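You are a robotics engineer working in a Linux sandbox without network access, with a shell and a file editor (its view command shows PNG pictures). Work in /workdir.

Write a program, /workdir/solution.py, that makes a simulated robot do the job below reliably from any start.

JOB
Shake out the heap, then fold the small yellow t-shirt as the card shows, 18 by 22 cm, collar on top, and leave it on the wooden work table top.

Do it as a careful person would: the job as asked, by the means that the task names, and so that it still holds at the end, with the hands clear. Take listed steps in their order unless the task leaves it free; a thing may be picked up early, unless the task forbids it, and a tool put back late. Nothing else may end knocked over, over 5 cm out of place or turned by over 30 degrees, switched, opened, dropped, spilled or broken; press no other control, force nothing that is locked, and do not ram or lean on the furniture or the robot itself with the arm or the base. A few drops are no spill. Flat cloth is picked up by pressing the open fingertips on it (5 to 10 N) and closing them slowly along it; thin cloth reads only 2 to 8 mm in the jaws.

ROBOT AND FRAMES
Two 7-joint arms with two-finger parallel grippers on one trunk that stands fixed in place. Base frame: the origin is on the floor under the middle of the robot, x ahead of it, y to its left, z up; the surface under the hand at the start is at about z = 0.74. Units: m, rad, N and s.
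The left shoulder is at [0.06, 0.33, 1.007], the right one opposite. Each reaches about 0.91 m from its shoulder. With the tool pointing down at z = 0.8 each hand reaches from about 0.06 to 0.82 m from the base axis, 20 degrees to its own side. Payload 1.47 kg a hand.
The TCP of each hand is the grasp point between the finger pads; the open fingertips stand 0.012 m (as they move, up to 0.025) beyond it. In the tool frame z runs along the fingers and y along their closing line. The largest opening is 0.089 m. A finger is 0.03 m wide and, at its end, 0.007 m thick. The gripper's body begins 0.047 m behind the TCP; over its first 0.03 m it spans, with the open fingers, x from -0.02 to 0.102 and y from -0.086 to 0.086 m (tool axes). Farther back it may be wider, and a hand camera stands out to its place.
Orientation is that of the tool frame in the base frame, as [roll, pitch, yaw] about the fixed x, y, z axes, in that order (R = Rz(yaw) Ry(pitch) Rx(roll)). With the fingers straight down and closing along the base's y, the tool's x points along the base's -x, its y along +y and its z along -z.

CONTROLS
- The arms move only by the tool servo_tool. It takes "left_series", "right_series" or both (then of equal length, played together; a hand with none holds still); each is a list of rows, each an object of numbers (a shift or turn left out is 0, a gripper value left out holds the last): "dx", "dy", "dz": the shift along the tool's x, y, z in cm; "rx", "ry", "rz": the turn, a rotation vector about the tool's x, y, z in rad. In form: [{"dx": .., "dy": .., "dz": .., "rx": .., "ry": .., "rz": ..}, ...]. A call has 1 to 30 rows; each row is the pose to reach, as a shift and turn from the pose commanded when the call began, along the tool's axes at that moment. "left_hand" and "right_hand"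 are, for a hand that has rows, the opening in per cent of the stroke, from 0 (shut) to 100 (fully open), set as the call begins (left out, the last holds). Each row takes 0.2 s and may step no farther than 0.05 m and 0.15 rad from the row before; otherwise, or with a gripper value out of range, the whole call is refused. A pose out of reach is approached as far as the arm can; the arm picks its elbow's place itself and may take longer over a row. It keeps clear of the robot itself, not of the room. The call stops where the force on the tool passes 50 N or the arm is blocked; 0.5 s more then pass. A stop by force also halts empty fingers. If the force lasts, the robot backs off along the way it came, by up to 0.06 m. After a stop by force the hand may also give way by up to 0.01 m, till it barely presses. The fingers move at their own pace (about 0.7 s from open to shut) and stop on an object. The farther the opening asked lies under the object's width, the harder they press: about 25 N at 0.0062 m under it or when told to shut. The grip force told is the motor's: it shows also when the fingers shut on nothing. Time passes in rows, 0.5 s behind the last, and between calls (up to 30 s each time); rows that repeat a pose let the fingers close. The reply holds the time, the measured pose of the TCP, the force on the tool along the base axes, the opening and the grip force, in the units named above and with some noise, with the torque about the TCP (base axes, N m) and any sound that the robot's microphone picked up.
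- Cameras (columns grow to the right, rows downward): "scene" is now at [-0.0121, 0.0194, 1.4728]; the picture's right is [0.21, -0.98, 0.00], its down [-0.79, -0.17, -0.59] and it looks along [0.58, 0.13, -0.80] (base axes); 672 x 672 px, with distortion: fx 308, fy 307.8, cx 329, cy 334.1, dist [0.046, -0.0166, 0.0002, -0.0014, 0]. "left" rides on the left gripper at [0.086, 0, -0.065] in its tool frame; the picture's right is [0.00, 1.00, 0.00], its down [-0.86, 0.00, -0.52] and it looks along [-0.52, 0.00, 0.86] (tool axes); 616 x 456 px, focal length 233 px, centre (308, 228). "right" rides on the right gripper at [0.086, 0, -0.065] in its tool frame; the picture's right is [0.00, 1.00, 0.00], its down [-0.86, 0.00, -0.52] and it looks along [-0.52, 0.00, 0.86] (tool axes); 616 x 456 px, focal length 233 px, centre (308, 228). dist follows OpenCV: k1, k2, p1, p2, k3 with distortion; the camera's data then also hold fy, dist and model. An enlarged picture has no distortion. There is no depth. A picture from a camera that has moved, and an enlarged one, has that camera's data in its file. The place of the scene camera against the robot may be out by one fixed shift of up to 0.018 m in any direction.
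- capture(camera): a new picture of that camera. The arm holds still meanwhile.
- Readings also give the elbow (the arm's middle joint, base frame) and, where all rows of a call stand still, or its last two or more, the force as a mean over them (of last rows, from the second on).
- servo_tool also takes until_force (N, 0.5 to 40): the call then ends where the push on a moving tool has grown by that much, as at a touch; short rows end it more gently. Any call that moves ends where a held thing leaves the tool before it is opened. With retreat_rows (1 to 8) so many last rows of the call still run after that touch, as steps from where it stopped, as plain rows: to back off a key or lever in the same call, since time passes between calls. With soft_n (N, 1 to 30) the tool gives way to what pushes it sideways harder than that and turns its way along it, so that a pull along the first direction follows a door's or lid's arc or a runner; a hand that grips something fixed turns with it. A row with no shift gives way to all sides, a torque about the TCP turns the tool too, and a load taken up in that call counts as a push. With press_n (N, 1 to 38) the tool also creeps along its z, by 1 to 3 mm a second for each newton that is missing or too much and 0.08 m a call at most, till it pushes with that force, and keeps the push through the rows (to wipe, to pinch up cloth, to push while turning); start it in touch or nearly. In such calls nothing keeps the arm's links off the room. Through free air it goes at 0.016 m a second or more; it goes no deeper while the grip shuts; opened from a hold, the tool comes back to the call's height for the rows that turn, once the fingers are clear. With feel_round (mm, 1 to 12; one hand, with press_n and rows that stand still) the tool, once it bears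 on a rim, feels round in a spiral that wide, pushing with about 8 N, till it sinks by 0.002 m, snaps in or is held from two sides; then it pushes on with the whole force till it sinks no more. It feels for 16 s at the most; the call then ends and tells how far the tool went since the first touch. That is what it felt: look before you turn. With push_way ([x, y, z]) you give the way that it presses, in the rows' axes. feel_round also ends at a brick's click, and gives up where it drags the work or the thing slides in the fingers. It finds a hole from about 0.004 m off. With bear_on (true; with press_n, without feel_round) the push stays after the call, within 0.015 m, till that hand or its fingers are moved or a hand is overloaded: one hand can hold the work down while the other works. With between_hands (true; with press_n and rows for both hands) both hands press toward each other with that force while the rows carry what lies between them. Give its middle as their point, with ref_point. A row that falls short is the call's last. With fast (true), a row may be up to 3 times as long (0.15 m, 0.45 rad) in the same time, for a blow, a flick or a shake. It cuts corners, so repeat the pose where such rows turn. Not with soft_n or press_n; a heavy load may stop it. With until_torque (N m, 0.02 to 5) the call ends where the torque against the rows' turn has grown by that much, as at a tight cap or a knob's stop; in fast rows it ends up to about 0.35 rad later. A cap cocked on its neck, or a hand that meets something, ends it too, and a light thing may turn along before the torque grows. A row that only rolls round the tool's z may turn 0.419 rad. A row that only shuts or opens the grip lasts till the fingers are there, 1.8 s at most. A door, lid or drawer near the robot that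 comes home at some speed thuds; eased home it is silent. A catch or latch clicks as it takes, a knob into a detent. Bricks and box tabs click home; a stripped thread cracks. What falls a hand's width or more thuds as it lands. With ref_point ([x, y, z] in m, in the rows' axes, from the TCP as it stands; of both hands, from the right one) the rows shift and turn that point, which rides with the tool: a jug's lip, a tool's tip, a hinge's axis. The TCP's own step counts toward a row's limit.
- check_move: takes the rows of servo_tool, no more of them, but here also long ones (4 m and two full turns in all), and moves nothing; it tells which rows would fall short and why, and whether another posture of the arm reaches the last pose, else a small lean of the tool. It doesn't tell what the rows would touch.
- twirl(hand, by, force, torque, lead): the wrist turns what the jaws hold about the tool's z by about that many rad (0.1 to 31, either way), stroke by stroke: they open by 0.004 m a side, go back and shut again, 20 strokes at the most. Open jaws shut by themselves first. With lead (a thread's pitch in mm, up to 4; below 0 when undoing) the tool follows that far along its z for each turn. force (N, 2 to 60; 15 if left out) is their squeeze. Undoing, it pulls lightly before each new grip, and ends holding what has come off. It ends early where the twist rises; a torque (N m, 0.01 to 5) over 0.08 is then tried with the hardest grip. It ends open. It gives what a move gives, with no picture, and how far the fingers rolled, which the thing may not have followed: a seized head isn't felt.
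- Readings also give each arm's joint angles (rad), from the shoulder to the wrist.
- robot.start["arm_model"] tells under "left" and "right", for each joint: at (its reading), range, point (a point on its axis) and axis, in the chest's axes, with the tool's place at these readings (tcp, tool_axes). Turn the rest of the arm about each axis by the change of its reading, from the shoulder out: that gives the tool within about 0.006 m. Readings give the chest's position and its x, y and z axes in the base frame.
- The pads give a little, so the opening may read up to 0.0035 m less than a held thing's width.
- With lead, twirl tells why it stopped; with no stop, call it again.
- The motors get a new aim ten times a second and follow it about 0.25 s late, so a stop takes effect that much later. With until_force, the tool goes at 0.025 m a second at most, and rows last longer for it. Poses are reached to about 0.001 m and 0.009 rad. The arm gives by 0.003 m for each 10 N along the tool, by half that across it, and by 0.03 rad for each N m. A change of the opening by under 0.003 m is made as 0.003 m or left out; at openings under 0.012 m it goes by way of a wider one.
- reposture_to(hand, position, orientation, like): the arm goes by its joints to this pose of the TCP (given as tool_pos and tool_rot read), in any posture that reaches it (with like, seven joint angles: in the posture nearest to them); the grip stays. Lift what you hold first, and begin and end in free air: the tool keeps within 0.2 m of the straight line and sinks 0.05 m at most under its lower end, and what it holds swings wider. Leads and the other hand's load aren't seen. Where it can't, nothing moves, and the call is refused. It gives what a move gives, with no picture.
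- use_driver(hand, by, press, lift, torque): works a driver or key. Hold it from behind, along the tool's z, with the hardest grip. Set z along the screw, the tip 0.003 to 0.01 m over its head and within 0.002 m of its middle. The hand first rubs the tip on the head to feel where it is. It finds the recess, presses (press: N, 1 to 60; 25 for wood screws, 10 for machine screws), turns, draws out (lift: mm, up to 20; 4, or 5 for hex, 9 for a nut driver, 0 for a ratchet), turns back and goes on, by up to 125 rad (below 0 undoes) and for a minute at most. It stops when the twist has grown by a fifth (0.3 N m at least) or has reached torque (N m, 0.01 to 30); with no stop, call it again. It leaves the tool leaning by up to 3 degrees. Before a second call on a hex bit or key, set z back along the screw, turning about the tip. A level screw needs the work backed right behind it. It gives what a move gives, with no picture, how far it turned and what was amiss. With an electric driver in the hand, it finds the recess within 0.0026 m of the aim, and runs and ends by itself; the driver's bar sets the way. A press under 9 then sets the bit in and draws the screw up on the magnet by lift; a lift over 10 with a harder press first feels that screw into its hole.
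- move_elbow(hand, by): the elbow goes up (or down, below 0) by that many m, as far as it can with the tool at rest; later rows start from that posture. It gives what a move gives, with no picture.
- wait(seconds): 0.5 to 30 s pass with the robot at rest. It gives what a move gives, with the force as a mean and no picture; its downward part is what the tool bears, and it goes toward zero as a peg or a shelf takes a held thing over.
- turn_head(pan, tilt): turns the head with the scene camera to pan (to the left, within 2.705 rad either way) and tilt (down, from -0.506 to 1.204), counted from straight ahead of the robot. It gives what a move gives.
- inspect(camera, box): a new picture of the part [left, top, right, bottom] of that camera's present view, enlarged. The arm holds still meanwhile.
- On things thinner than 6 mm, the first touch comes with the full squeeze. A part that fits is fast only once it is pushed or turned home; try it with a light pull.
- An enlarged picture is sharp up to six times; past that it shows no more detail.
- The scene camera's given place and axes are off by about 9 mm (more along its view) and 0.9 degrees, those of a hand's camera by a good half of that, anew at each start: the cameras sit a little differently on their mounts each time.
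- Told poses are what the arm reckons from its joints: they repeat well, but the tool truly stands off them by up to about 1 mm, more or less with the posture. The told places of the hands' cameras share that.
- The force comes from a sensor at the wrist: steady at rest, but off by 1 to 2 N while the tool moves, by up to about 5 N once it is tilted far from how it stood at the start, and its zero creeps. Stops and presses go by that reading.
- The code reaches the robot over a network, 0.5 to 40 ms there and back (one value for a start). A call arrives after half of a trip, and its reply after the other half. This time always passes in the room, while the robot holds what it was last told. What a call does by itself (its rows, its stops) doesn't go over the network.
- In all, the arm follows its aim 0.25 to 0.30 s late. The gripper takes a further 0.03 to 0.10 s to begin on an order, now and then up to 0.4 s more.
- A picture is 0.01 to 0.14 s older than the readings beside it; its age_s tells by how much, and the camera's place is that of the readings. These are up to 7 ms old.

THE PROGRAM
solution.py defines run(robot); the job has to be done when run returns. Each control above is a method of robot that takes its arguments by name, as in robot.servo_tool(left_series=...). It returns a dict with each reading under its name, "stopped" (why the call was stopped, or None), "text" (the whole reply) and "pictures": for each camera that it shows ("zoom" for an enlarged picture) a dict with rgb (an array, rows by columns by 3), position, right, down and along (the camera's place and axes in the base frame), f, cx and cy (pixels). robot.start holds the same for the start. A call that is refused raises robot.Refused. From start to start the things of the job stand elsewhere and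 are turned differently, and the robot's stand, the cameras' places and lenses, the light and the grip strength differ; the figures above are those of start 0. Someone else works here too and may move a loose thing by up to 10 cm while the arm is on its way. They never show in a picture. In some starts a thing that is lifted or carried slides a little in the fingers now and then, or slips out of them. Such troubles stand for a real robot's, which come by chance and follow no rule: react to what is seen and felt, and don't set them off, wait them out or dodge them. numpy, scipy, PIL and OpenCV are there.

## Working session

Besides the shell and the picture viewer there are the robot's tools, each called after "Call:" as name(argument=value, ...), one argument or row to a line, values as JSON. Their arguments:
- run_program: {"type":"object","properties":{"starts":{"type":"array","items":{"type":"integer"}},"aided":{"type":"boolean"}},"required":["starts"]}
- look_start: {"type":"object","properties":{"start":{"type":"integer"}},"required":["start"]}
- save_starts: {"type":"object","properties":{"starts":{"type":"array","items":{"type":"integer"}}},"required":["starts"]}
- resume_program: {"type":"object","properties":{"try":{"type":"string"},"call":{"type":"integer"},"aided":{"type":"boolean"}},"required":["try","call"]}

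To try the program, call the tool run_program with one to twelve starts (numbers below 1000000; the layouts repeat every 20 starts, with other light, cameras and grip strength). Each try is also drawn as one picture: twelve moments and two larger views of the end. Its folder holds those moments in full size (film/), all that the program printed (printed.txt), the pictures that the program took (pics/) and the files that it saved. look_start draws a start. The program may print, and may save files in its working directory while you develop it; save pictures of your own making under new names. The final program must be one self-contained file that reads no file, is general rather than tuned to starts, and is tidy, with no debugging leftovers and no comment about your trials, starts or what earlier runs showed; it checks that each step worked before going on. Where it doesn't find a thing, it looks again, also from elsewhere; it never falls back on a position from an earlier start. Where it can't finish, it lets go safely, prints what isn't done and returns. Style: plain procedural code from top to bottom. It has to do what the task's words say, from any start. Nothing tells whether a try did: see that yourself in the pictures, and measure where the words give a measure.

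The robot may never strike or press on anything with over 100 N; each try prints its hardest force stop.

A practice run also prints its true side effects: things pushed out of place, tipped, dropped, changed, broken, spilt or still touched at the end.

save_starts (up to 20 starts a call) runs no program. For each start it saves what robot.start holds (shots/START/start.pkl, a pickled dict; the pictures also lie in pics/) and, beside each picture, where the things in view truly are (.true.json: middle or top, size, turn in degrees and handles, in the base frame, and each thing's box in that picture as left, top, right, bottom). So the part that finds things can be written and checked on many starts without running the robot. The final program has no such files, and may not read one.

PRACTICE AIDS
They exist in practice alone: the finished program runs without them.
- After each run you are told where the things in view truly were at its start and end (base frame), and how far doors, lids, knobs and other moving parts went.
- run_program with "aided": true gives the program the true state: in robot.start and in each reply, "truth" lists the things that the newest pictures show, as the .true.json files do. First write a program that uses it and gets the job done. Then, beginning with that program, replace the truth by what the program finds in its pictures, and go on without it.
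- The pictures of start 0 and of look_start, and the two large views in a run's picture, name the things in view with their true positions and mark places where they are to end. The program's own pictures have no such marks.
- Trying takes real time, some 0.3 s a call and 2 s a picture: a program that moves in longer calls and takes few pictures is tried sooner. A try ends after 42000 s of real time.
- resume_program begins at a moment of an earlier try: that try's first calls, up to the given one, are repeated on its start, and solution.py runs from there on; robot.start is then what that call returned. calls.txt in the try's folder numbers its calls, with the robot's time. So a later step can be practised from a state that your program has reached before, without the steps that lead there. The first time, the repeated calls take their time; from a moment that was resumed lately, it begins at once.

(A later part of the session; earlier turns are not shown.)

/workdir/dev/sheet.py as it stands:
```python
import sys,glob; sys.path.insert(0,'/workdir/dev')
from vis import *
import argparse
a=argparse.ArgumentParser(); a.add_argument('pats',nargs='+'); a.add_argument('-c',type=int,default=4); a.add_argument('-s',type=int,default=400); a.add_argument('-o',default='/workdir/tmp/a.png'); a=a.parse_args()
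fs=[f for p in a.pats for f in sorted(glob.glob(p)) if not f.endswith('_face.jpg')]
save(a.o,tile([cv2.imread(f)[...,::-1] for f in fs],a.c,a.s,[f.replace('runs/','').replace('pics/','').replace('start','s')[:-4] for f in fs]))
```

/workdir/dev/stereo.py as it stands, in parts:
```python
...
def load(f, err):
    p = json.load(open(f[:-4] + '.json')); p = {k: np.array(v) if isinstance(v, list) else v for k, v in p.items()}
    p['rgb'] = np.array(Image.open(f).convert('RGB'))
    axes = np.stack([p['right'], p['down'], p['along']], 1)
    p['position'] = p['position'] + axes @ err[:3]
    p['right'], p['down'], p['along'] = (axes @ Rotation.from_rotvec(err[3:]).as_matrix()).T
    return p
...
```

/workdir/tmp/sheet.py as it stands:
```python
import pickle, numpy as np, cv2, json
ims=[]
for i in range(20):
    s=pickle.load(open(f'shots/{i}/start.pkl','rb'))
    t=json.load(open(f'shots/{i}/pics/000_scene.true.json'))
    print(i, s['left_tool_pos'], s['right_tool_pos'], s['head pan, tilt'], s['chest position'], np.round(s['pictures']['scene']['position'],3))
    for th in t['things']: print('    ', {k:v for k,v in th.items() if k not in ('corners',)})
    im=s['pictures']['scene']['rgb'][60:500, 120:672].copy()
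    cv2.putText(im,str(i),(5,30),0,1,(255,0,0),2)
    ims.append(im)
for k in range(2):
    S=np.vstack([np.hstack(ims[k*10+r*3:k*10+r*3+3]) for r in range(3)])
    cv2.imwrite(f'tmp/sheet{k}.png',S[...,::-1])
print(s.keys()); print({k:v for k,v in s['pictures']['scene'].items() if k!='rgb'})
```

Call:
run_program(
  starts=[32,33,34,35,36,37,38,39,40,41,42,43],
  aided=true,
)

```text
start 32: the program ran to its end; ended at 336 s after 214 calls; force stops 0; side effects: none; picture: runs/018_start32/film.png
truly, at the start (base frame, m): wooden work table top top [0.805, -0.105, 0.74], turned -90.0 degrees; small yellow t-shirt middle [0.579, 0.152, 0.774], its own corners (two of the hem, then the upper outer ends) [[0.648, 0.152, 0.742], [0.591, 0.152, 0.741], [0.55, 0.246, 0.741], [0.638, 0.07, 0.745]], the middle of its top edge [0.488, 0.157, 0.741], 21% lying open
truly, at the end (base frame, m): wooden work table top top [0.805, -0.105, 0.74], turned -90.0 degrees; small yellow t-shirt middle [0.57, -0.022, 0.752], its own corners (two of the hem, then the upper outer ends) [[0.482, -0.025, 0.749], [0.459, -0.004, 0.755], [0.524, 0.023, 0.749], [0.581, -0.033, 0.755]], the middle of its top edge [0.475, -0.013, 0.749], 25% lying open; lid middle [0.6, 0.61, 1.01], turned 90.0 degrees; water bottle middle [0.6, 0.61, 0.906], turned 90.0 degrees; fish oil capsule middle [0.32, 0.613, 0.81], turned 2.0 degrees; fish oil capsule middle [0.32, 0.633, 0.81], turned 2.0 degrees; pill dish middle [0.32, 0.63, 0.81], turned 0.0 degrees; fish oil capsule middle [0.32, 0.653, 0.81], turned 2.0 degrees; evening pill organizer tuesday lid middle [0.396, 0.775, 0.826], turned to -0.0 degrees (shut 0.0, open 110.0)
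truly, parts that move: evening pill organizer tuesday lid turns from 0 (shut) to 110 (open) degrees: -0 at the start, -0 to -0 on the way, -0 at the end
The folded shirt measures 17.1 by 21.5 cm.
The shirt is folded.

start 33: the program ran to its end; ended at 396 s after 239 calls; force stops 0; side effects: none; picture: runs/018_start33/film.png
truly, at the start (base frame, m): wooden work table top top [0.805, -0.105, 0.74], turned -90.0 degrees; small yellow t-shirt middle [0.579, 0.152, 0.774], its own corners (two of the hem, then the upper outer ends) [[0.648, 0.152, 0.742], [0.591, 0.152, 0.741], [0.55, 0.246, 0.741], [0.638, 0.07, 0.745]], the middle of its top edge [0.488, 0.157, 0.741], 21% lying open
truly, at the end (base frame, m): wooden work table top top [0.805, -0.105, 0.74], turned -90.0 degrees; small yellow t-shirt middle [0.46, 0.006, 0.751], its own corners (two of the hem, then the upper outer ends) [[0.374, -0.009, 0.711], [0.375, 0.013, 0.713], [0.391, 0.038, 0.745], [0.477, -0.007, 0.745]], the middle of its top edge [0.416, 0.078, 0.769], 22% lying open; lid middle [0.6, 0.61, 1.01], turned 90.0 degrees; water bottle middle [0.6, 0.61, 0.906], turned 90.0 degrees; fish oil capsule middle [0.32, 0.613, 0.81], turned 2.0 degrees; fish oil capsule middle [0.32, 0.633, 0.81], turned 2.0 degrees; pill dish middle [0.32, 0.63, 0.81], turned 0.0 degrees; fish oil capsule middle [0.32, 0.653, 0.81], turned 2.0 degrees
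truly, parts that move: evening pill organizer tuesday lid turns from 0 (shut) to 110 (open) degrees: -0 at the start, -0 to -0 on the way, -0 at the end; evening pill organizer monday lid turns from 0 (shut) to 110 (open) degrees: -0 at the start, -0 to -0 on the way, -0 at the end
The folded shirt measures 17.4 by 20.7 cm.
Not done: its collar side does not lie smoothly on top

start 34: the program ran to its end; ended at 330 s after 185 calls; force stops 0; side effects: none; picture: runs/018_start34/film.png
truly, at the start (base frame, m): wooden work table top top [0.805, -0.105, 0.74], turned -90.0 degrees; small yellow t-shirt middle [0.591, 0.158, 0.774], its own corners (two of the hem, then the upper outer ends) [[0.522, 0.158, 0.742], [0.579, 0.158, 0.741], [0.62, 0.064, 0.741], [0.532, 0.24, 0.745]], the middle of its top edge [0.682, 0.153, 0.741], 20% lying open
truly, at the end (base frame, m): wooden work table top top [0.805, -0.105, 0.74], turned -90.0 degrees; small yellow t-shirt middle [0.556, -0.01, 0.751], its own corners (two of the hem, then the upper outer ends) [[0.458, -0.016, 0.753], [0.451, 0.033, 0.752], [0.52, -0.08, 0.748], [0.534, 0.027, 0.752]], the middle of its top edge [0.455, 0.014, 0.746], 25% lying open; water bottle middle [0.6, 0.61, 0.906], turned 90.0 degrees; fish oil capsule middle [0.32, 0.613, 0.81], turned 2.0 degrees; fish oil capsule middle [0.32, 0.633, 0.81], turned 2.0 degrees; pill dish middle [0.32, 0.63, 0.81], turned 0.0 degrees; fish oil capsule middle [0.32, 0.653, 0.81], turned 2.0 degrees; evening pill organizer tuesday lid middle [0.396, 0.775, 0.826], turned to -0.0 degrees (shut 0.0, open 110.0); evening pill organizer monday lid middle [0.431, 0.775, 0.826], turned to -0.0 degrees (shut 0.0, open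 110.0); evening pill organizer wednesday lid middle [0.36, 0.775, 0.826], turned to -0.0 degrees (shut 0.0, open 110.0)
truly, parts that move: evening pill organizer tuesday lid turns from 0 (shut) to 110 (open) degrees: -0 at the start, -0 to -0 on the way, -0 at the end; evening pill organizer monday lid turns from 0 (shut) to 110 (open) degrees: -0 at the start, -0 to -0 on the way, -0 at the end; evening pill organizer wednesday lid turns from 0 (shut) to 110 (open) degrees: -0 at the start, -0 to -0 on the way, -0 at the end
The folded shirt measures 17.8 by 21.6 cm.
The shirt is folded.

start 35: the program ran to its end; ended at 11 s after 4 calls; force stops 0; side effects: none; picture: runs/018_start35/film.png
truly, at the start (base frame, m): wooden work table top top [0.805, -0.105, 0.74], turned -90.0 degrees; small yellow t-shirt middle [0.579, 0.152, 0.774], its own corners (two of the hem, then the upper outer ends) [[0.648, 0.152, 0.742], [0.591, 0.152, 0.741], [0.55, 0.246, 0.741], [0.638, 0.07, 0.745]], the middle of its top edge [0.488, 0.157, 0.741], 21% lying open
truly, at the end (base frame, m): wooden work table top top [0.805, -0.105, 0.74], turned -90.0 degrees; small yellow t-shirt middle [0.579, 0.152, 0.774], its own corners (two of the hem, then the upper outer ends) [[0.648, 0.152, 0.742], [0.591, 0.152, 0.741], [0.55, 0.246, 0.741], [0.638, 0.07, 0.745]], the middle of its top edge [0.488, 0.157, 0.741], 21% lying open; water bottle middle [0.6, 0.61, 0.906], turned 90.0 degrees; pill dish middle [0.32, 0.63, 0.81], turned 0.0 degrees
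Not done: no such method

start 36: the program ran to its end; ended at 382 s after 241 calls; force stops 0; side effects: none; picture: runs/018_start36/film.png
truly, at the start (base frame, m): wooden work table top top [0.805, -0.105, 0.74], turned -90.0 degrees; small yellow t-shirt middle [0.591, 0.158, 0.774], its own corners (two of the hem, then the upper outer ends) [[0.522, 0.158, 0.742], [0.579, 0.158, 0.741], [0.62, 0.064, 0.741], [0.532, 0.24, 0.745]], the middle of its top edge [0.682, 0.153, 0.741], 20% lying open
truly, at the end (base frame, m): wooden work table top top [0.805, -0.105, 0.74], turned -90.0 degrees; small yellow t-shirt middle [0.569, 0.012, 0.752], its own corners (two of the hem, then the upper outer ends) [[0.472, -0.046, 0.753], [0.458, 0.021, 0.751], [0.564, 0.013, 0.747], [0.572, 0.028, 0.76]], the middle of its top edge [0.476, 0.002, 0.746], 26% lying open; lid middle [0.6, 0.61, 1.01], turned 90.0 degrees; water bottle middle [0.6, 0.61, 0.906], turned 90.0 degrees; fish oil capsule middle [0.32, 0.613, 0.81], turned 2.0 degrees; fish oil capsule middle [0.32, 0.633, 0.81], turned 2.0 degrees; pill dish middle [0.32, 0.63, 0.81], turned 0.0 degrees; fish oil capsule middle [0.32, 0.653, 0.81], turned 2.0 degrees; evening pill organizer tuesday lid middle [0.396, 0.775, 0.826], turned to -0.0 degrees (shut 0.0, open 110.0)
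truly, parts that move: evening pill organizer tuesday lid turns from 0 (shut) to 110 (open) degrees: -0 at the start, -0 to -0 on the way, -0 at the end; evening pill organizer monday lid turns from 0 (shut) to 110 (open) degrees: -0 at the start, -0 to -0 on the way, -0 at the end
The folded shirt measures 17.2 by 21.2 cm.
The shirt is folded.

start 37: the program ran to its end; ended at 280 s after 166 calls; force stops 0; side effects: none; picture: runs/018_start37/film.png
truly, at the start (base frame, m): wooden work table top top [0.805, -0.105, 0.74], turned -90.0 degrees; small yellow t-shirt middle [0.579, 0.152, 0.774], its own corners (two of the hem, then the upper outer ends) [[0.648, 0.152, 0.742], [0.591, 0.152, 0.741], [0.55, 0.246, 0.741], [0.638, 0.07, 0.745]], the middle of its top edge [0.488, 0.157, 0.741], 21% lying open
truly, at the end (base frame, m): wooden work table top top [0.805, -0.105, 0.74], turned -90.0 degrees; small yellow t-shirt middle [0.503, -0.011, 0.751], its own corners (two of the hem, then the upper outer ends) [[0.404, 0.03, 0.753], [0.447, 0.065, 0.751], [0.462, -0.032, 0.749], [0.523, 0.03, 0.753]], the middle of its top edge [0.429, 0.041, 0.746], 26% lying open; water bottle middle [0.6, 0.61, 0.906], turned 90.0 degrees; fish oil capsule middle [0.32, 0.613, 0.81], turned 2.0 degrees; fish oil capsule middle [0.32, 0.633, 0.81], turned 2.0 degrees; pill dish middle [0.32, 0.63, 0.81], turned 0.0 degrees; fish oil capsule middle [0.32, 0.653, 0.81], turned 2.0 degrees; evening pill organizer tuesday lid middle [0.396, 0.775, 0.826], turned to -0.0 degrees (shut 0.0, open 110.0)
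truly, parts that move: evening pill organizer tuesday lid turns from 0 (shut) to 110 (open) degrees: -0 at the start, -0 to -0 on the way, -0 at the end; evening pill organizer monday lid turns from 0 (shut) to 110 (open) degrees: -0 at the start, -0 to -0 on the way, -0 at the end
The folded shirt measures 19.6 by 24.0 cm.
Not done: its size is off; its edges stray; its collar side does not lie smoothly on top

start 38: the program ran to its end; ended at 307 s after 193 calls; force stops 0; side effects: none; picture: runs/018_start38/film.png
truly, at the start (base frame, m): wooden work table top top [0.805, -0.105, 0.74], turned -90.0 degrees; small yellow t-shirt middle [0.591, 0.158, 0.774], its own corners (two of the hem, then the upper outer ends) [[0.522, 0.158, 0.742], [0.579, 0.158, 0.741], [0.62, 0.064, 0.741], [0.532, 0.24, 0.745]], the middle of its top edge [0.682, 0.153, 0.741], 20% lying open
truly, at the end (base frame, m): wooden work table top top [0.805, -0.105, 0.74], turned -90.0 degrees; small yellow t-shirt middle [0.569, -0.012, 0.751], its own corners (two of the hem, then the upper outer ends) [[0.465, -0.028, 0.75], [0.491, -0.001, 0.75], [0.54, -0.084, 0.75], [0.573, 0.011, 0.756]], the middle of its top edge [0.467, -0.039, 0.752], 26% lying open; water bottle middle [0.6, 0.61, 0.906], turned 90.0 degrees; fish oil capsule middle [0.32, 0.613, 0.81], turned 2.0 degrees; fish oil capsule middle [0.32, 0.633, 0.81], turned 2.0 degrees; pill dish middle [0.32, 0.63, 0.81], turned 0.0 degrees; fish oil capsule middle [0.32, 0.653, 0.81], turned 2.0 degrees; evening pill organizer tuesday lid middle [0.396, 0.775, 0.826], turned to -0.0 degrees (shut 0.0, open 110.0)
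truly, parts that move: evening pill organizer tuesday lid turns from 0 (shut) to 110 (open) degrees: -0 at the start, -0 to -0 on the way, -0 at the end; evening pill organizer monday lid turns from 0 (shut) to 110 (open) degrees: -0 at the start, -0 to -0 on the way, -0 at the end; evening pill organizer wednesday lid turns from 0 (shut) to 110 (open) degrees: -0 at the start, -0 to -0 on the way, -0 at the end
The folded shirt measures 18.3 by 22.2 cm.
The shirt is folded.

start 39: the program ran to its end; ended at 10 s after 4 calls; force stops 0; side effects: none; picture: runs/018_start39/film.png
truly, at the start (base frame, m): wooden work table top top [0.805, -0.105, 0.74], turned -90.0 degrees; small yellow t-shirt middle [0.591, 0.158, 0.774], its own corners (two of the hem, then the upper outer ends) [[0.522, 0.158, 0.742], [0.579, 0.158, 0.741], [0.62, 0.064, 0.741], [0.532, 0.24, 0.745]], the middle of its top edge [0.682, 0.153, 0.741], 20% lying open
truly, at the end (base frame, m): small yellow t-shirt middle [0.591, 0.158, 0.774], its own corners (two of the hem, then the upper outer ends) [[0.522, 0.158, 0.742], [0.579, 0.158, 0.741], [0.62, 0.064, 0.741], [0.532, 0.24, 0.745]], the middle of its top edge [0.682, 0.153, 0.741], 20% lying open; water bottle middle [0.6, 0.61, 0.906], turned 90.0 degrees; pill dish middle [0.32, 0.63, 0.81], turned 0.0 degrees
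Not done: no such method

start 40: the program ran to its end; ended at 332 s after 207 calls; force stops 0; side effects: none; picture: runs/018_start40/film.png
truly, at the start (base frame, m): wooden work table top top [0.805, -0.105, 0.74], turned -90.0 degrees; small yellow t-shirt middle [0.579, 0.152, 0.774], its own corners (two of the hem, then the upper outer ends) [[0.648, 0.152, 0.742], [0.591, 0.152, 0.741], [0.55, 0.246, 0.741], [0.638, 0.07, 0.745]], the middle of its top edge [0.488, 0.157, 0.741], 21% lying open
truly, at the end (base frame, m): wooden work table top top [0.805, -0.105, 0.74], turned -90.0 degrees; small yellow t-shirt middle [0.517, 0.024, 0.752], its own corners (two of the hem, then the upper outer ends) [[0.432, -0.035, 0.758], [0.417, 0.015, 0.758], [0.519, -0.023, 0.754], [0.502, 0.065, 0.762]], the middle of its top edge [0.436, -0.013, 0.747], 25% lying open; water bottle middle [0.6, 0.61, 0.906], turned 90.0 degrees; fish oil capsule middle [0.32, 0.613, 0.81], turned 2.0 degrees; fish oil capsule middle [0.32, 0.633, 0.81], turned 2.0 degrees; pill dish middle [0.32, 0.63, 0.81], turned 0.0 degrees; fish oil capsule middle [0.32, 0.653, 0.81], turned 2.0 degrees; evening pill organizer tuesday lid middle [0.396, 0.775, 0.826], turned to -0.0 degrees (shut 0.0, open 110.0); evening pill organizer monday lid middle [0.431, 0.775, 0.826], turned to -0.0 degrees (shut 0.0, open 110.0); evening pill organizer wednesday lid middle [0.36, 0.775, 0.826], turned to -0.0 degrees (shut 0.0, open 110.0)
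truly, parts that move: evening pill organizer tuesday lid turns from 0 (shut) to 110 (open) degrees: -0 at the start, -0 to -0 on the way, -0 at the end; evening pill organizer monday lid turns from 0 (shut) to 110 (open) degrees: -0 at the start, -0 to -0 on the way, -0 at the end; evening pill organizer wednesday lid turns from 0 (shut) to 110 (open) degrees: -0 at the start, -0 to -0 on the way, -0 at the end
The folded shirt measures 19.2 by 21.5 cm.
Not done: its size is off

start 41: the program ran to its end; ended at 230 s after 142 calls; force stops 0; side effects: none; picture: runs/018_start41/film.png
truly, at the start (base frame, m): wooden work table top top [0.805, -0.105, 0.74], turned -90.0 degrees; small yellow t-shirt middle [0.591, 0.158, 0.774], its own corners (two of the hem, then the upper outer ends) [[0.522, 0.158, 0.742], [0.579, 0.158, 0.741], [0.62, 0.064, 0.741], [0.532, 0.24, 0.745]], the middle of its top edge [0.682, 0.153, 0.741], 20% lying open
truly, at the end (base frame, m): wooden work table top top [0.805, -0.105, 0.74], turned -90.0 degrees; small yellow t-shirt middle [0.661, 0.024, 0.745], its own corners (two of the hem, then the upper outer ends) [[0.443, -0.035, 0.756], [0.432, 0.127, 0.75], [0.773, 0.184, 0.741], [0.761, 0.039, 0.762]], the middle of its top edge [0.858, 0.003, 0.742], 72% lying open; lid middle [0.6, 0.61, 1.01], turned 90.0 degrees; water bottle middle [0.6, 0.61, 0.906], turned 90.0 degrees; fish oil capsule middle [0.32, 0.613, 0.81], turned 2.0 degrees; fish oil capsule middle [0.32, 0.633, 0.81], turned 2.0 degrees; pill dish middle [0.32, 0.63, 0.81], turned 0.0 degrees; fish oil capsule middle [0.32, 0.653, 0.81], turned 2.0 degrees; evening pill organizer tuesday lid middle [0.396, 0.775,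 0.826], turned to -0.0 degrees (shut 0.0, open 110.0); evening pill organizer monday lid middle [0.431, 0.775, 0.826], turned to -0.0 degrees (shut 0.0, open 110.0)
truly, parts that move: evening pill organizer tuesday lid turns from 0 (shut) to 110 (open) degrees: -0 at the start, -0 to -0 on the way, -0 at the end; evening pill organizer monday lid turns from 0 (shut) to 110 (open) degrees: -0 at the start, -0 to -0 on the way, -0 at the end
Not done: it found no way there; nothing moved

start 42: the program ran to its end; ended at 291 s after 187 calls; force stops 0; side effects: none; picture: runs/018_start42/film.png
truly, at the start (base frame, m): wooden work table top top [0.805, -0.105, 0.74], turned -90.0 degrees; small yellow t-shirt middle [0.591, 0.158, 0.774], its own corners (two of the hem, then the upper outer ends) [[0.522, 0.158, 0.742], [0.579, 0.158, 0.741], [0.62, 0.064, 0.741], [0.532, 0.24, 0.745]], the middle of its top edge [0.682, 0.153, 0.741], 20% lying open
truly, at the end (base frame, m): wooden work table top top [0.805, -0.105, 0.74], turned -90.0 degrees; small yellow t-shirt middle [0.568, -0.007, 0.751], its own corners (two of the hem, then the upper outer ends) [[0.455, -0.031, 0.751], [0.468, 0.007, 0.753], [0.576, -0.06, 0.752], [0.558, 0.023, 0.758]], the middle of its top edge [0.471, 0.003, 0.753], 25% lying open; lid middle [0.6, 0.61, 1.01], turned 90.0 degrees; water bottle middle [0.6, 0.61, 0.906], turned 90.0 degrees; fish oil capsule middle [0.32, 0.613, 0.81], turned 2.0 degrees; fish oil capsule middle [0.32, 0.633, 0.81], turned 2.0 degrees; pill dish middle [0.32, 0.63, 0.81], turned 0.0 degrees; fish oil capsule middle [0.32, 0.653, 0.81], turned 2.0 degrees; evening pill organizer tuesday lid middle [0.396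, 0.775, 0.826], turned to -0.0 degrees (shut 0.0, open 110.0); evening pill organizer monday lid middle [0.431, 0.775, 0.826], turned to -0.0 degrees (shut 0.0, open 110.0)
truly, parts that move: evening pill organizer tuesday lid turns from 0 (shut) to 110 (open) degrees: -0 at the start, -0 to -0 on the way, -0 at the end; evening pill organizer monday lid turns from 0 (shut) to 110 (open) degrees: -0 at the start, -0 to -0 on the way, -0 at the end
The folded shirt measures 17.8 by 21.5 cm.
The shirt is folded.

start 43: the program ran to its end; ended at 341 s after 208 calls; force stops 0; side effects: none; picture: runs/018_start43/film.png
truly, at the start (base frame, m): wooden work table top top [0.805, -0.105, 0.74], turned -90.0 degrees; small yellow t-shirt middle [0.579, 0.152, 0.774], its own corners (two of the hem, then the upper outer ends) [[0.648, 0.152, 0.742], [0.591, 0.152, 0.741], [0.55, 0.246, 0.741], [0.638, 0.07, 0.745]], the middle of its top edge [0.488, 0.157, 0.741], 21% lying open
truly, at the end (base frame, m): wooden work table top top [0.805, -0.105, 0.74], turned -90.0 degrees; small yellow t-shirt middle [0.411, 0.015, 0.726], its own corners (two of the hem, then the upper outer ends) [[0.399, -0.002, 0.631], [0.385, 0.053, 0.647], [0.395, -0.025, 0.744], [0.395, 0.026, 0.74]], the middle of its top edge [0.38, 0.033, 0.644], 15% lying open; lid middle [0.6, 0.61, 1.01], turned 90.0 degrees; water bottle middle [0.6, 0.61, 0.906], turned 90.0 degrees; fish oil capsule middle [0.32, 0.613, 0.81], turned 2.0 degrees; fish oil capsule middle [0.32, 0.633, 0.81], turned 2.0 degrees; pill dish middle [0.32, 0.63, 0.81], turned 0.0 degrees; fish oil capsule middle [0.32, 0.653, 0.81], turned 2.0 degrees; evening pill organizer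 tuesday lid middle [0.396, 0.775, 0.826], turned to -0.0 degrees (shut 0.0, open 110.0); evening pill organizer monday lid middle [0.431, 0.775, 0.826], turned to -0.0 degrees (shut 0.0, open 110.0); evening pill organizer wednesday lid middle [0.36, 0.775, 0.826], turned to -0.0 degrees (shut 0.0, open 110.0)
truly, parts that move: evening pill organizer tuesday lid turns from 0 (shut) to 110 (open) degrees: -0 at the start, -0 to -0 on the way, -0 at the end; evening pill organizer monday lid turns from 0 (shut) to 110 (open) degrees: -0 at the start, -0 to -0 on the way, -0 at the end; evening pill organizer wednesday lid turns from 0 (shut) to 110 (open) degrees: -0 at the start, -0 to -0 on the way, -0 at the end
Not done: an edge of the shirt is not where it should be
```

Call:
resume_program(
  try="017_start24",
  call=165,
  aided=true,
)

```text
start 24: the program ran to its end; ended at 291 s after 21 calls; force stops 0; side effects: none; picture: runs/019_start24/film.png
truly, at the start (base frame, m): wooden work table top top [0.805, -0.105, 0.74], turned -90.0 degrees; small yellow t-shirt middle [0.579, 0.152, 0.774], its own corners (two of the hem, then the upper outer ends) [[0.648, 0.152, 0.742], [0.591, 0.152, 0.741], [0.55, 0.246, 0.741], [0.638, 0.07, 0.745]], the middle of its top edge [0.488, 0.157, 0.741], 21% lying open
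truly, at the end (base frame, m): wooden work table top top [0.805, -0.105, 0.74], turned -90.0 degrees; small yellow t-shirt middle [0.552, 0.016, 0.754], its own corners (two of the hem, then the upper outer ends) [[0.463, -0.038, 0.755], [0.461, 0.001, 0.753], [0.536, -0.042, 0.751], [0.541, 0.033, 0.76]], the middle of its top edge [0.475, 0.032, 0.763], 27% lying open
The folded shirt measures 19.9 by 21.2 cm.
```

```bash
cd /workdir; cat runs/018_start35/calls.txt runs/018_start35/log.txt runs/018_start35/printed.txt; cat runs/018_start39/calls.txt runs/018_start39/log.txt; head -8 runs/018_start32/calls.txt; for s in 32 33 34 36 37 38 40 41 42 43; do grep "^start\|^end" runs/018_start$s/log.txt | tr '\n' ' '; echo; done;  grep "^start\|^end" runs/019_start24/log.txt; ls runs/018_start35 runs/018_start35/pics
```

```text
1 4.0 s reposture_to
2 7.8 s reposture_to
3 10.6 s servo_tool
start 16:22:32
      servo 7 rows 2.8 s 10 real   
end 10.6 16:23:12
Not done: no such method
1 3.9 s reposture_to
2 7.6 s reposture_to
3 10.3 s servo_tool
start 16:23:33
      servo 7 rows 2.7 s 8 real   
end 10.3 16:24:06
1 4.0 s reposture_to
2 8.0 s reposture_to
3 9.1 s turn_head
4 9.1 s capture
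5 10.4 s servo_tool
6 11.2 s servo_tool
7 11.2 s capture
8 11.2 s capture
start 16:23:34 end 336.1 18:10:47 
start 16:22:31 end 396.2 18:37:03 
start 16:22:30 end 329.5 18:20:47 
start 16:22:29 end 381.7 18:20:16 
start 16:23:35 end 279.7 17:59:32 
start 16:23:35 end 306.6 18:09:17 
start 16:22:31 end 332.1 18:13:53 
start 16:22:29 end 229.8 17:32:15 
start 16:23:33 end 291.4 18:09:19 
start 16:23:34 end 341.4 18:18:22 
start 19:43:45
end 291.2 19:52:33
runs/018_start35:
calls.txt
film
film.png
log.txt
pics
printed.txt
solution.py

runs/018_start35/pics:
000_left.json
000_left.png
000_right.json
000_right.png
000_scene.json
000_scene.png
```

```bash
cd /workdir && for s in 32 33 34 36 37 38 40 41 42 43; do echo "=== $s"; grep "^==" runs/018_start$s/log.txt | tail -1 | cut -c1-200;  grep "DRAG [TF]\|ready?\|TROUBLE\|MISS\(ED\| 0.0[2-9]\| 0.[1-9]\)\|FAULT\|RESULT\|END" runs/018_start$s/log.txt | grep -v "touch\|grown\|push" | cut -c1-170; done
```

```text
=== 32
== ['heap', 'line', 'corners', 'shoulders', 'shoulders', 'shoulders', 'hem', 'shoulders'] 0.943 [0.677, -0.006, 0.031, 1.601, 0.162] 17:30:59
      servo 14 rows 2.3 s 8 real stopped in row 9 (right hand): the force on the tool changed by as much as was asked; the commanded pose now lies on the row's line, as f
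   DRAG True
   ready? [0.015, 0.023, 0.002, 0.009] 0.012 [0.049, 0.046] -0.012 tips 0.249 -0.225
   DRAG False
   ready? [0.005, 0.019, -0.0, 0.02] 0.016 [0.043, 0.039] -0.014 tips 0.232 -0.197
   DRAG True
   DRAG False
   ready? [-0.001, 0.008, -0.001, 0.021] 0.024 [0.046, 0.049] 0.008 tips 0.195 -0.222
      servo 5 rows 2.7 s 11 real  MISS 0.057 GAP 0.099
      servo 5 rows 1.9 s 9 real  MISS 0.123 GAP 0.105
MISSED
   END widths [0.174, 0.168] length 0.215 stray 0.001 skew 0.004 rosette [0.144, 0.001]
RESULT []
=== 33
== ['heap', 'line', 'corners', 'corners', 'shoulders', 'shoulders', 'shoulders', 'hem', 'shoulders'] 0.919 [0.674, -0.005, -0.009, 1.642, 0.165] 17:58:32
      servo 15 rows 2.4 s 8 real stopped in row 9 (right hand): the force on the tool changed by as much as was asked; the commanded pose now lies on the row's line, as f
   DRAG False
   ready? [0.015, 0.016, 0.015, 0.002] 0.012 [0.038, 0.031] -0.024 tips 0.248 -0.242
   DRAG True
   DRAG False
   DRAG False
   ready? [0.004, 0.02, 0.006, 0.02] 0.024 [0.056, 0.051] -0.015 tips 0.198 -0.224
MISSED
FAULT the shirt did not turn over in one piece
   END widths [0.17, 0.179] length 0.207 stray 0.008 skew 0.005 rosette [0.0, 0.0]
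RESULT ['its collar side does not lie smoothly on top']
=== 34
== ['heap', 'line', 'corners', 'corners', 'corners', 'shoulders'] 0.974 [0.67, -0.008, -0.01, 5.998, 0.241] 17:42:45
      servo 14 rows 2.3 s 8 real stopped in row 9 (right hand): the force on the tool changed by as much as was asked; the commanded pose now lies on the row's line, as f
   DRAG False
   ready? [0.004, 0.005, 0.005, 0.004] 0.012 [0.039, 0.027] -0.035 tips 0.253 -0.237
      servo 4 rows 2.3 s 11 real  MISS 0.068 
   END widths [0.189, 0.168] length 0.216 stray 0.002 skew 0.004 rosette [0.144, -0.001]
RESULT []
=== 36
== ['heap', 'line', 'corners', 'hem', 'shoulders', 'shoulders', 'shoulders', 'hem', 'shoulders'] 0.926 [0.666, 0.015, 0.093, 1.723, 0.167] 17:44:18
      servo 14 rows 2.4 s 8 real stopped in row 9 (right hand): the force on the tool changed by as much as was asked; the commanded pose now lies on the row's line, as f
   DRAG True
   ready? [0.009, 0.015, -0.001, 0.009] 0.012 [0.043, 0.043] -0.001 tips 0.226 -0.234
   DRAG False
   ready? [0.002, 0.013, 0.001, 0.018] 0.016 [0.039, 0.039] 0.002 tips 0.202 -0.202
   DRAG True
   ready? [0.008, 0.025, 0.001, 0.021] 0.02 [0.055, 0.046] -0.027 tips 0.23 -0.195
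   DRAG True
   ready? [0.012, 0.011, -0.001, 0.017] 0.024 [0.03, 0.052] 0.07 tips 0.206 -0.218
      servo 5 rows 2.7 s 10 real  MISS 0.056 GAP 0.095
      servo 5 rows 1.9 s 7 real  MISS 0.121 GAP 0.100
MISSED
      servo 4 rows 0.8 s 3 real  MISS 0.113 GAP 0.097
MISSED
   END widths [0.169, 0.175] length 0.212 stray 0.005 skew 0.005 rosette [0.139, -0.005]
RESULT []
=== 37
== ['heap', 'line', 'corners', 'corners', 'shoulders'] 0.939 [0.674, -0.012, 6.229, 0.45, 0.204] 17:19:13
      servo 15 rows 2.5 s 8 real stopped in row 9 (right hand): the force on the tool changed by as much as was asked; the commanded pose now lies on the row's line, as f
   DRAG False
   ready? [0.011, 0.009, 0.009, 0.002] 0.012 [0.047, 0.032] -0.046 tips 0.242 -0.247
      servo 4 rows 1.7 s 6 real  MISS 0.064 
   END widths [0.145, 0.248] length 0.24 stray 0.005 skew 0.037 rosette [0.123, -0.023]
RESULT ['its size is off', 'its edges stray', 'its collar side does not lie smoothly on top']
=== 38
== ['heap', 'line', 'corners', 'corners', 'corners', 'shoulders'] 0.964 [0.666, 0.011, 0.049, -0.102, 0.43] 17:30:44
      servo 15 rows 2.4 s 8 real stopped in row 9 (right hand): the force on the tool changed by as much as was asked; the commanded pose now lies on the row's line, as f
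   DRAG False
   ready? [0.001, 0.003, 0.004, 0.002] 0.012 [0.018, 0.045] 0.082 tips 0.244 -0.248
   END widths [0.181, 0.184] length 0.222 stray 0.002 skew 0.007 rosette [0.162, -0.004]
RESULT []
=== 40
== ['heap', 'line', 'corners', 'corners', 'corners', 'miss', 'shoulders', 'hem', 'shoulders'] 0.961 [0.685, -0.001, -0.003, 5.827, 0.222] 17:37:09
      servo 14 rows 2.3 s 7 real stopped in row 9 (right hand): the force on the tool changed by as much as was asked; the commanded pose now lies on the row's line, as f
MISSED
   DRAG False
   ready? [0.001, 0.032, 0.002, 0.006] 0.012 [0.05, 0.055] 0.015 tips 0.244 -0.234
   DRAG True
   ready? [-0.001, 0.003, -0.003, 0.009] 0.016 [0.049, 0.049] 0.002 tips 0.226 -0.23
   END widths [0.189, 0.196] length 0.215 stray 0.001 skew 0.008 rosette [0.142, -0.011]
RESULT ['its size is off']
=== 41
== ['heap', 'line', 'corners', 'hem', 'shoulders', 'hem', 'shoulders', 'shoulders'] 0.947 [0.658, 0.007, 0.046, 1.727, 0.178] 17:26:02
      servo 15 rows 2.4 s 8 real stopped in row 9 (right hand): the force on the tool changed by as much as was asked; the commanded pose now lies on the row's line, as f
   DRAG True
   DRAG False
   ready? [0.02, 0.013, 0.004, 0.029] 0.016 [0.045, 0.029] -0.049 tips 0.231 -0.176
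   DRAG True
   ready? [0.011, 0.007, -0.002, 0.014] 0.02 [0.027, 0.031] 0.01 tips 0.212 -0.222
=== 42
== ['heap', 'line', 'corners', 'corners', 'corners', 'hem', 'shoulders'] 0.963 [0.674, -0.004, 0.002, 3.143, 0.222] 17:31:59
      servo 15 rows 2.4 s 8 real stopped in row 9 (right hand): the force on the tool changed by as much as was asked; the commanded pose now lies on the row's line, as f
   DRAG False
   ready? [0.003, 0.005, -0.002, 0.002] 0.012 [0.046, 0.044] -0.004 tips 0.242 -0.242
   END widths [0.179, 0.176] length 0.215 stray 0.002 skew 0.006 rosette [0.146, 0.005]
RESULT []
=== 43
== ['heap', 'line', 'corners', 'corners', 'shoulders', 'shoulders', 'shoulders'] 0.953 [0.65, 0.009, 0.065, 4.499, 0.179] 17:39:29
      servo 15 rows 2.4 s 8 real stopped in row 10 (right hand): the force on the tool changed by as much as was asked; the commanded pose now lies on the row's line, as 
   DRAG False
   ready? [0.008, 0.002, 0.014, 0.005] 0.012 [0.045, 0.025] -0.061 tips 0.248 -0.237
   DRAG True
   ready? [0.004, 0.013, 0.007, 0.019] 0.016 [0.053, 0.029] -0.075 tips 0.226 -0.2
   DRAG False
   ready? [0.007, -0.002, 0.012, 0.012] 0.02 [0.009, 0.025] 0.051 tips 0.236 -0.218
      servo 5 rows 2.7 s 10 real  MISS 0.025 GAP 0.105
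MISSED
RESULT ['an edge of the shirt is not where it should be']
```

```bash
cd /workdir && ls shots; python3 - <<'EOF'
import pickle,numpy as np,glob,json
for s in sorted(int(x.split('/')[1]) for x in glob.glob('shots/*/start.pkl')):
    d=pickle.load(open(f'shots/{s}/start.pkl','rb'))
    p=d['pictures']['scene']
    print(s,[k for k in d if 'head' in k], d.get('head pan, tilt'), np.round(p['position'],3), np.round(p['along'],2), p['rgb'].shape, round(p['f']), np.round(d['chest position'],3), list(d['pictures']))
print(d.keys())
for s in (35,39,32):
    print(json.load(open(f'runs/018_start{s}/pics/000_scene.json')))
EOF
python3 dev/sheet.py 'runs/018_start3[259]/pics/000_scene.png' -c 3 -s 600
```

```text
0
1
10
11
12
13
14
15
16
17
18
19
2
3
4
5
6
7
8
9
0 ['head pan, tilt'] [0.213, 0.934] [-0.012  0.019  1.473] [ 0.58  0.13 -0.8 ] (672, 672, 3) 308 [ 0.    -0.     1.007] ['scene', 'right', 'left']
1 ['head pan, tilt'] [0.183, 0.75] [0.002 0.019 1.491] [ 0.72  0.13 -0.68] (672, 672, 3) 344 [-0.     0.     1.007] ['scene', 'right', 'left']
2 ['head pan, tilt'] [0.18, 0.93] [-0.011  0.016  1.473] [ 0.59  0.11 -0.8 ] (672, 672, 3) 275 [-0.    -0.     1.007] ['scene', 'right', 'left']
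3 ['head pan, tilt'] [0.131, 0.874] [-0.006  0.013  1.478] [ 0.64  0.08 -0.77] (672, 672, 3) 275 [ 0.    -0.     1.007] ['scene', 'right', 'left']
4 ['head pan, tilt'] [0.154, 0.853] [-0.005  0.015  1.48 ] [ 0.65  0.1  -0.75] (672, 672, 3) 276 [0.    0.    1.007] ['scene', 'right', 'left']
5 ['head pan, tilt'] [0.077, 0.637] [0.01  0.009 1.503] [ 0.8   0.06 -0.59] (672, 672, 3) 276 [-0.    -0.     1.007] ['scene', 'right', 'left']
6 ['head pan, tilt'] [0.14, 0.806] [-1.000e-03  1.400e-02  1.485e+00] [ 0.68  0.1  -0.72] (672, 672, 3) 344 [ 0.    -0.     1.007] ['scene', 'right', 'left']
7 ['head pan, tilt'] [0.061, 0.869] [-0.005  0.006  1.479] [ 0.64  0.04 -0.76] (672, 672, 3) 281 [ 0.    -0.     1.007] ['scene', 'right', 'left']
8 ['head pan, tilt'] [0.229, 0.925] [-0.012  0.021  1.474] [ 0.59  0.14 -0.8 ] (672, 672, 3) 302 [0.    0.    1.007] ['scene', 'right', 'left']
9 ['head pan, tilt'] [0.108, 0.731] [0.004 0.012 1.493] [ 0.74  0.08 -0.67] (672, 672, 3) 299 [ 0.    -0.     1.007] ['scene', 'right', 'left']
10 ['head pan, tilt'] [0.185, 0.677] [0.006 0.02  1.499] [ 0.77  0.14 -0.63] (672, 672, 3) 297 [ 0.    -0.     1.007] ['scene', 'right', 'left']
11 ['head pan, tilt'] [0.232, 0.712] [0.003 0.025 1.495] [ 0.74  0.17 -0.65] (672, 672, 3) 288 [-0.    -0.     1.007] ['scene', 'right', 'left']
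12 ['head pan, tilt'] [0.162, 0.846] [-0.004  0.016  1.481] [ 0.65  0.11 -0.75] (672, 672, 3) 334 [-0.     0.     1.007] ['scene', 'right', 'left']
13 ['head pan, tilt'] [0.176, 0.878] [-0.007  0.017  1.478] [ 0.63  0.11 -0.77] (672, 672, 3) 315 [-0.     0.     1.007] ['scene', 'right', 'left']
14 ['head pan, tilt'] [0.201, 0.855] [-0.006  0.02   1.48 ] [ 0.64  0.13 -0.75] (672, 672, 3) 290 [ 0.    -0.     1.007] ['scene', 'right', 'left']
15 ['head pan, tilt'] [0.14, 0.867] [-0.006  0.014  1.479] [ 0.64  0.09 -0.76] (672, 672, 3) 332 [0.    0.    1.007] ['scene', 'right', 'left']
16 ['head pan, tilt'] [0.122, 0.908] [-0.009  0.011  1.475] [ 0.61  0.07 -0.79] (672, 672, 3) 311 [ 0.    -0.     1.007] ['scene', 'right', 'left']
17 ['head pan, tilt'] [0.129, 0.75] [0.003 0.014 1.491] [ 0.73  0.09 -0.68] (672, 672, 3) 312 [ 0.    -0.     1.007] ['scene', 'right', 'left']
18 ['head pan, tilt'] [0.133, 0.867] [-0.006  0.013  1.479] [ 0.64  0.09 -0.76] (672, 672, 3) 281 [ 0.    -0.     1.007] ['scene', 'right', 'left']
19 ['head pan, tilt'] [0.108, 0.897] [-0.008  0.01   1.476] [ 0.62  0.07 -0.78] (672, 672, 3) 311 [-0.     0.     1.007] ['scene', 'right', 'left']
dict_keys(['stopped', 'text', 'time', 'left_tool_pos', 'left_tool_rot', 'left_wrist_force', 'left_torque', 'left_grip_width', 'left_grasp_force', 'left_joint angles', 'left_elbow', 'right_tool_pos', 'right_tool_rot', 'right_wrist_force', 'right_torque', 'right_grip_width', 'right_grasp_force', 'right_joint angles', 'right_elbow', 'chest position', 'chest axes', 'head pan, tilt', 'pictures', 'arm_model'])
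{'position': [4.1818, -1.0025, 2.3007], 'right': [0.6835, 0.73, 0.0], 'down': [0.363, -0.3399, -0.8676], 'along': [-0.6333, 0.593, -0.4972], 'f': 450.2, 'cx': 329.0, 'cy': 334.1, 'fy': 449.9, 'dist': [0.046, -0.0166, 0.0002, -0.0014, 0], 'model': 'radial', 'age_s': 0.042}
{'position': [4.0249, -1.07, 2.3082], 'right': [0.7204, 0.6936, 0.0], 'down': [0.3547, -0.3685, -0.8593], 'along': [-0.596, 0.619, -0.5115], 'f': 429.4, 'cx': 329.0, 'cy': 334.1, 'fy': 429.2, 'dist': [0.046, -0.0166, 0.0002, -0.0014, 0], 'model': 'radial', 'age_s': 0.123}
{'position': [-0.0056, 0.0191, 1.4805], 'right': [0.1946, -0.9809, 0.0], 'down': [-0.7384, -0.1465, -0.6583], 'along': [0.6457, 0.1281, -0.7528], 'f': 298.1, 'cx': 329.0, 'cy': 334.1, 'fy': 297.9, 'dist': [0.046, -0.0166, 0.0002, -0.0014, 0], 'model': 'radial', 'age_s': 0.044}
```

View /workdir/tmp/a.png

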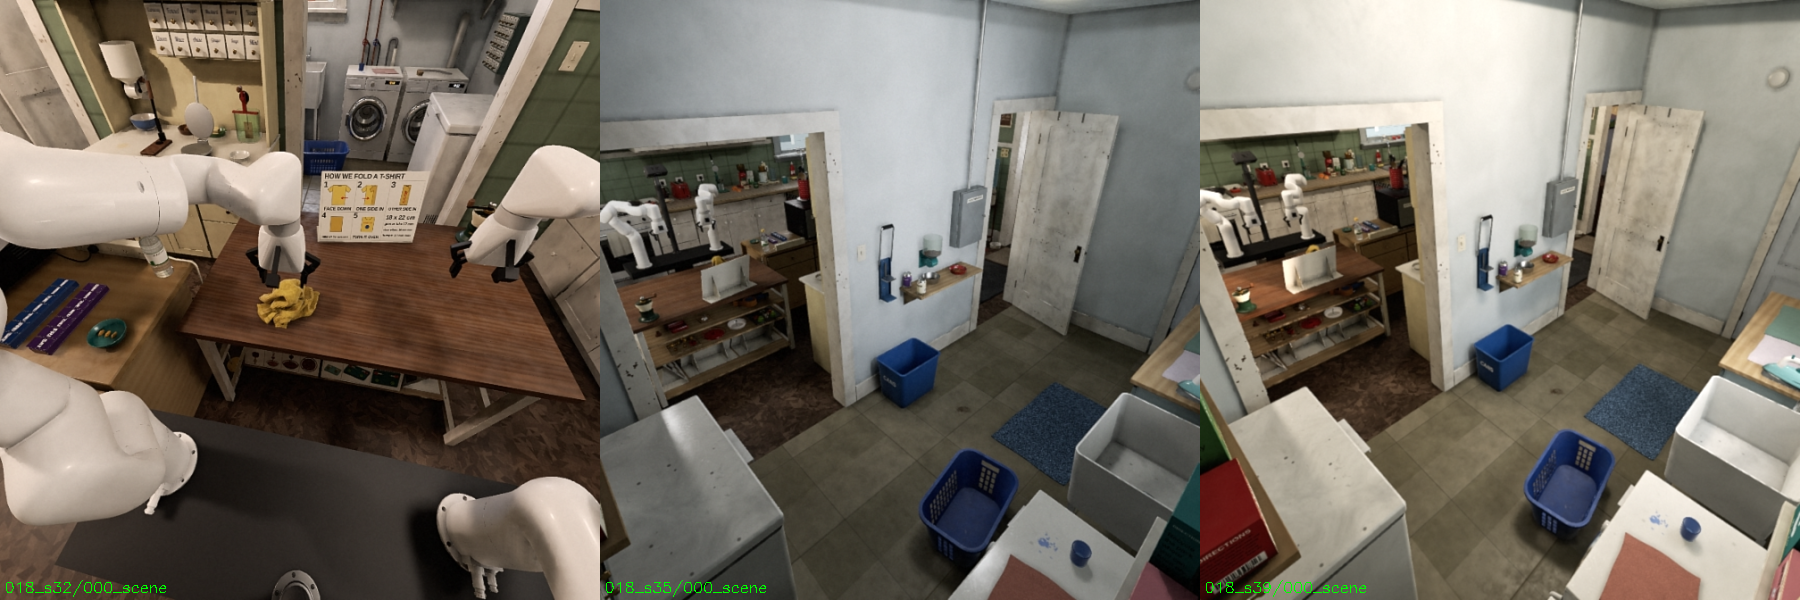

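Call:
save_starts(
  starts=[35,39,100,101,102,103,104,105,106,107,108,109,110,111,112,113,114,115,116,117],
)

```text
shots/35: start.pkl, pics/000_scene.true.json, pics/000_right.true.json, pics/000_left.true.json
shots/39: start.pkl, pics/000_scene.true.json, pics/000_right.true.json, pics/000_left.true.json
shots/100: start.pkl, pics/000_scene.true.json, pics/000_right.true.json, pics/000_left.true.json
shots/101: start.pkl, pics/000_scene.true.json, pics/000_right.true.json, pics/000_left.true.json
shots/102: start.pkl, pics/000_scene.true.json, pics/000_right.true.json, pics/000_left.true.json
shots/103: start.pkl, pics/000_scene.true.json, pics/000_right.true.json, pics/000_left.true.json
shots/104: start.pkl, pics/000_scene.true.json, pics/000_right.true.json, pics/000_left.true.json
shots/105: start.pkl, pics/000_scene.true.json, pics/000_right.true.json, pics/000_left.true.json
shots/106: start.pkl, pics/000_scene.true.json, pics/000_right.true.json, pics/000_left.true.json
shots/107: start.pkl, pics/000_scene.true.json, pics/000_right.true.json, pics/000_left.true.json
shots/108: start.pkl, pics/000_scene.true.json, pics/000_right.true.json, pics/000_left.true.json
shots/109: start.pkl, pics/000_scene.true.json, pics/000_right.true.json, pics/000_left.true.json
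shots/110: start.pkl, pics/000_scene.true.json, pics/000_right.true.json, pics/000_left.true.json
shots/111: start.pkl, pics/000_scene.true.json, pics/000_right.true.json, pics/000_left.true.json
shots/112: start.pkl, pics/000_scene.true.json, pics/000_right.true.json, pics/000_left.true.json
shots/113: start.pkl, pics/000_scene.true.json, pics/000_right.true.json, pics/000_left.true.json
shots/114: start.pkl, pics/000_scene.true.json, pics/000_right.true.json, pics/000_left.true.json
shots/115: start.pkl, pics/000_scene.true.json, pics/000_right.true.json, pics/000_left.true.json
shots/116: start.pkl, pics/000_scene.true.json, pics/000_right.true.json, pics/000_left.true.json
shots/117: start.pkl, pics/000_scene.true.json, pics/000_right.true.json, pics/000_left.true.json
```

Call:
save_starts(
  starts=[5001,15322,77003,123456,234567,345678,456789,567890,678901,789012,890123,901234,999985,41414,8088,3133,62626,700019,55515,20250],
)

```text
shots/5001: start.pkl, pics/000_scene.true.json, pics/000_right.true.json, pics/000_left.true.json
shots/15322: start.pkl, pics/000_scene.true.json, pics/000_right.true.json, pics/000_left.true.json
shots/77003: start.pkl, pics/000_scene.true.json, pics/000_right.true.json, pics/000_left.true.json
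shots/123456: start.pkl, pics/000_scene.true.json, pics/000_right.true.json, pics/000_left.true.json
shots/234567: start.pkl, pics/000_scene.true.json, pics/000_right.true.json, pics/000_left.true.json
shots/345678: start.pkl, pics/000_scene.true.json, pics/000_right.true.json, pics/000_left.true.json
shots/456789: start.pkl, pics/000_scene.true.json, pics/000_right.true.json, pics/000_left.true.json
shots/567890: start.pkl, pics/000_scene.true.json, pics/000_right.true.json, pics/000_left.true.json
shots/678901: start.pkl, pics/000_scene.true.json, pics/000_right.true.json, pics/000_left.true.json
shots/789012: start.pkl, pics/000_scene.true.json, pics/000_right.true.json, pics/000_left.true.json
shots/890123: start.pkl, pics/000_scene.true.json, pics/000_right.true.json, pics/000_left.true.json
shots/901234: start.pkl, pics/000_scene.true.json, pics/000_right.true.json, pics/000_left.true.json
shots/999985: start.pkl, pics/000_scene.true.json, pics/000_right.true.json, pics/000_left.true.json
shots/41414: start.pkl, pics/000_scene.true.json, pics/000_right.true.json, pics/000_left.true.json
shots/8088: start.pkl, pics/000_scene.true.json, pics/000_right.true.json, pics/000_left.true.json
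shots/3133: start.pkl, pics/000_scene.true.json, pics/000_right.true.json, pics/000_left.true.json
shots/62626: start.pkl, pics/000_scene.true.json, pics/000_right.true.json, pics/000_left.true.json
shots/700019: start.pkl, pics/000_scene.true.json, pics/000_right.true.json, pics/000_left.true.json
shots/55515: start.pkl, pics/000_scene.true.json, pics/000_right.true.json, pics/000_left.true.json
shots/20250: start.pkl, pics/000_scene.true.json, pics/000_right.true.json, pics/000_left.true.json
```

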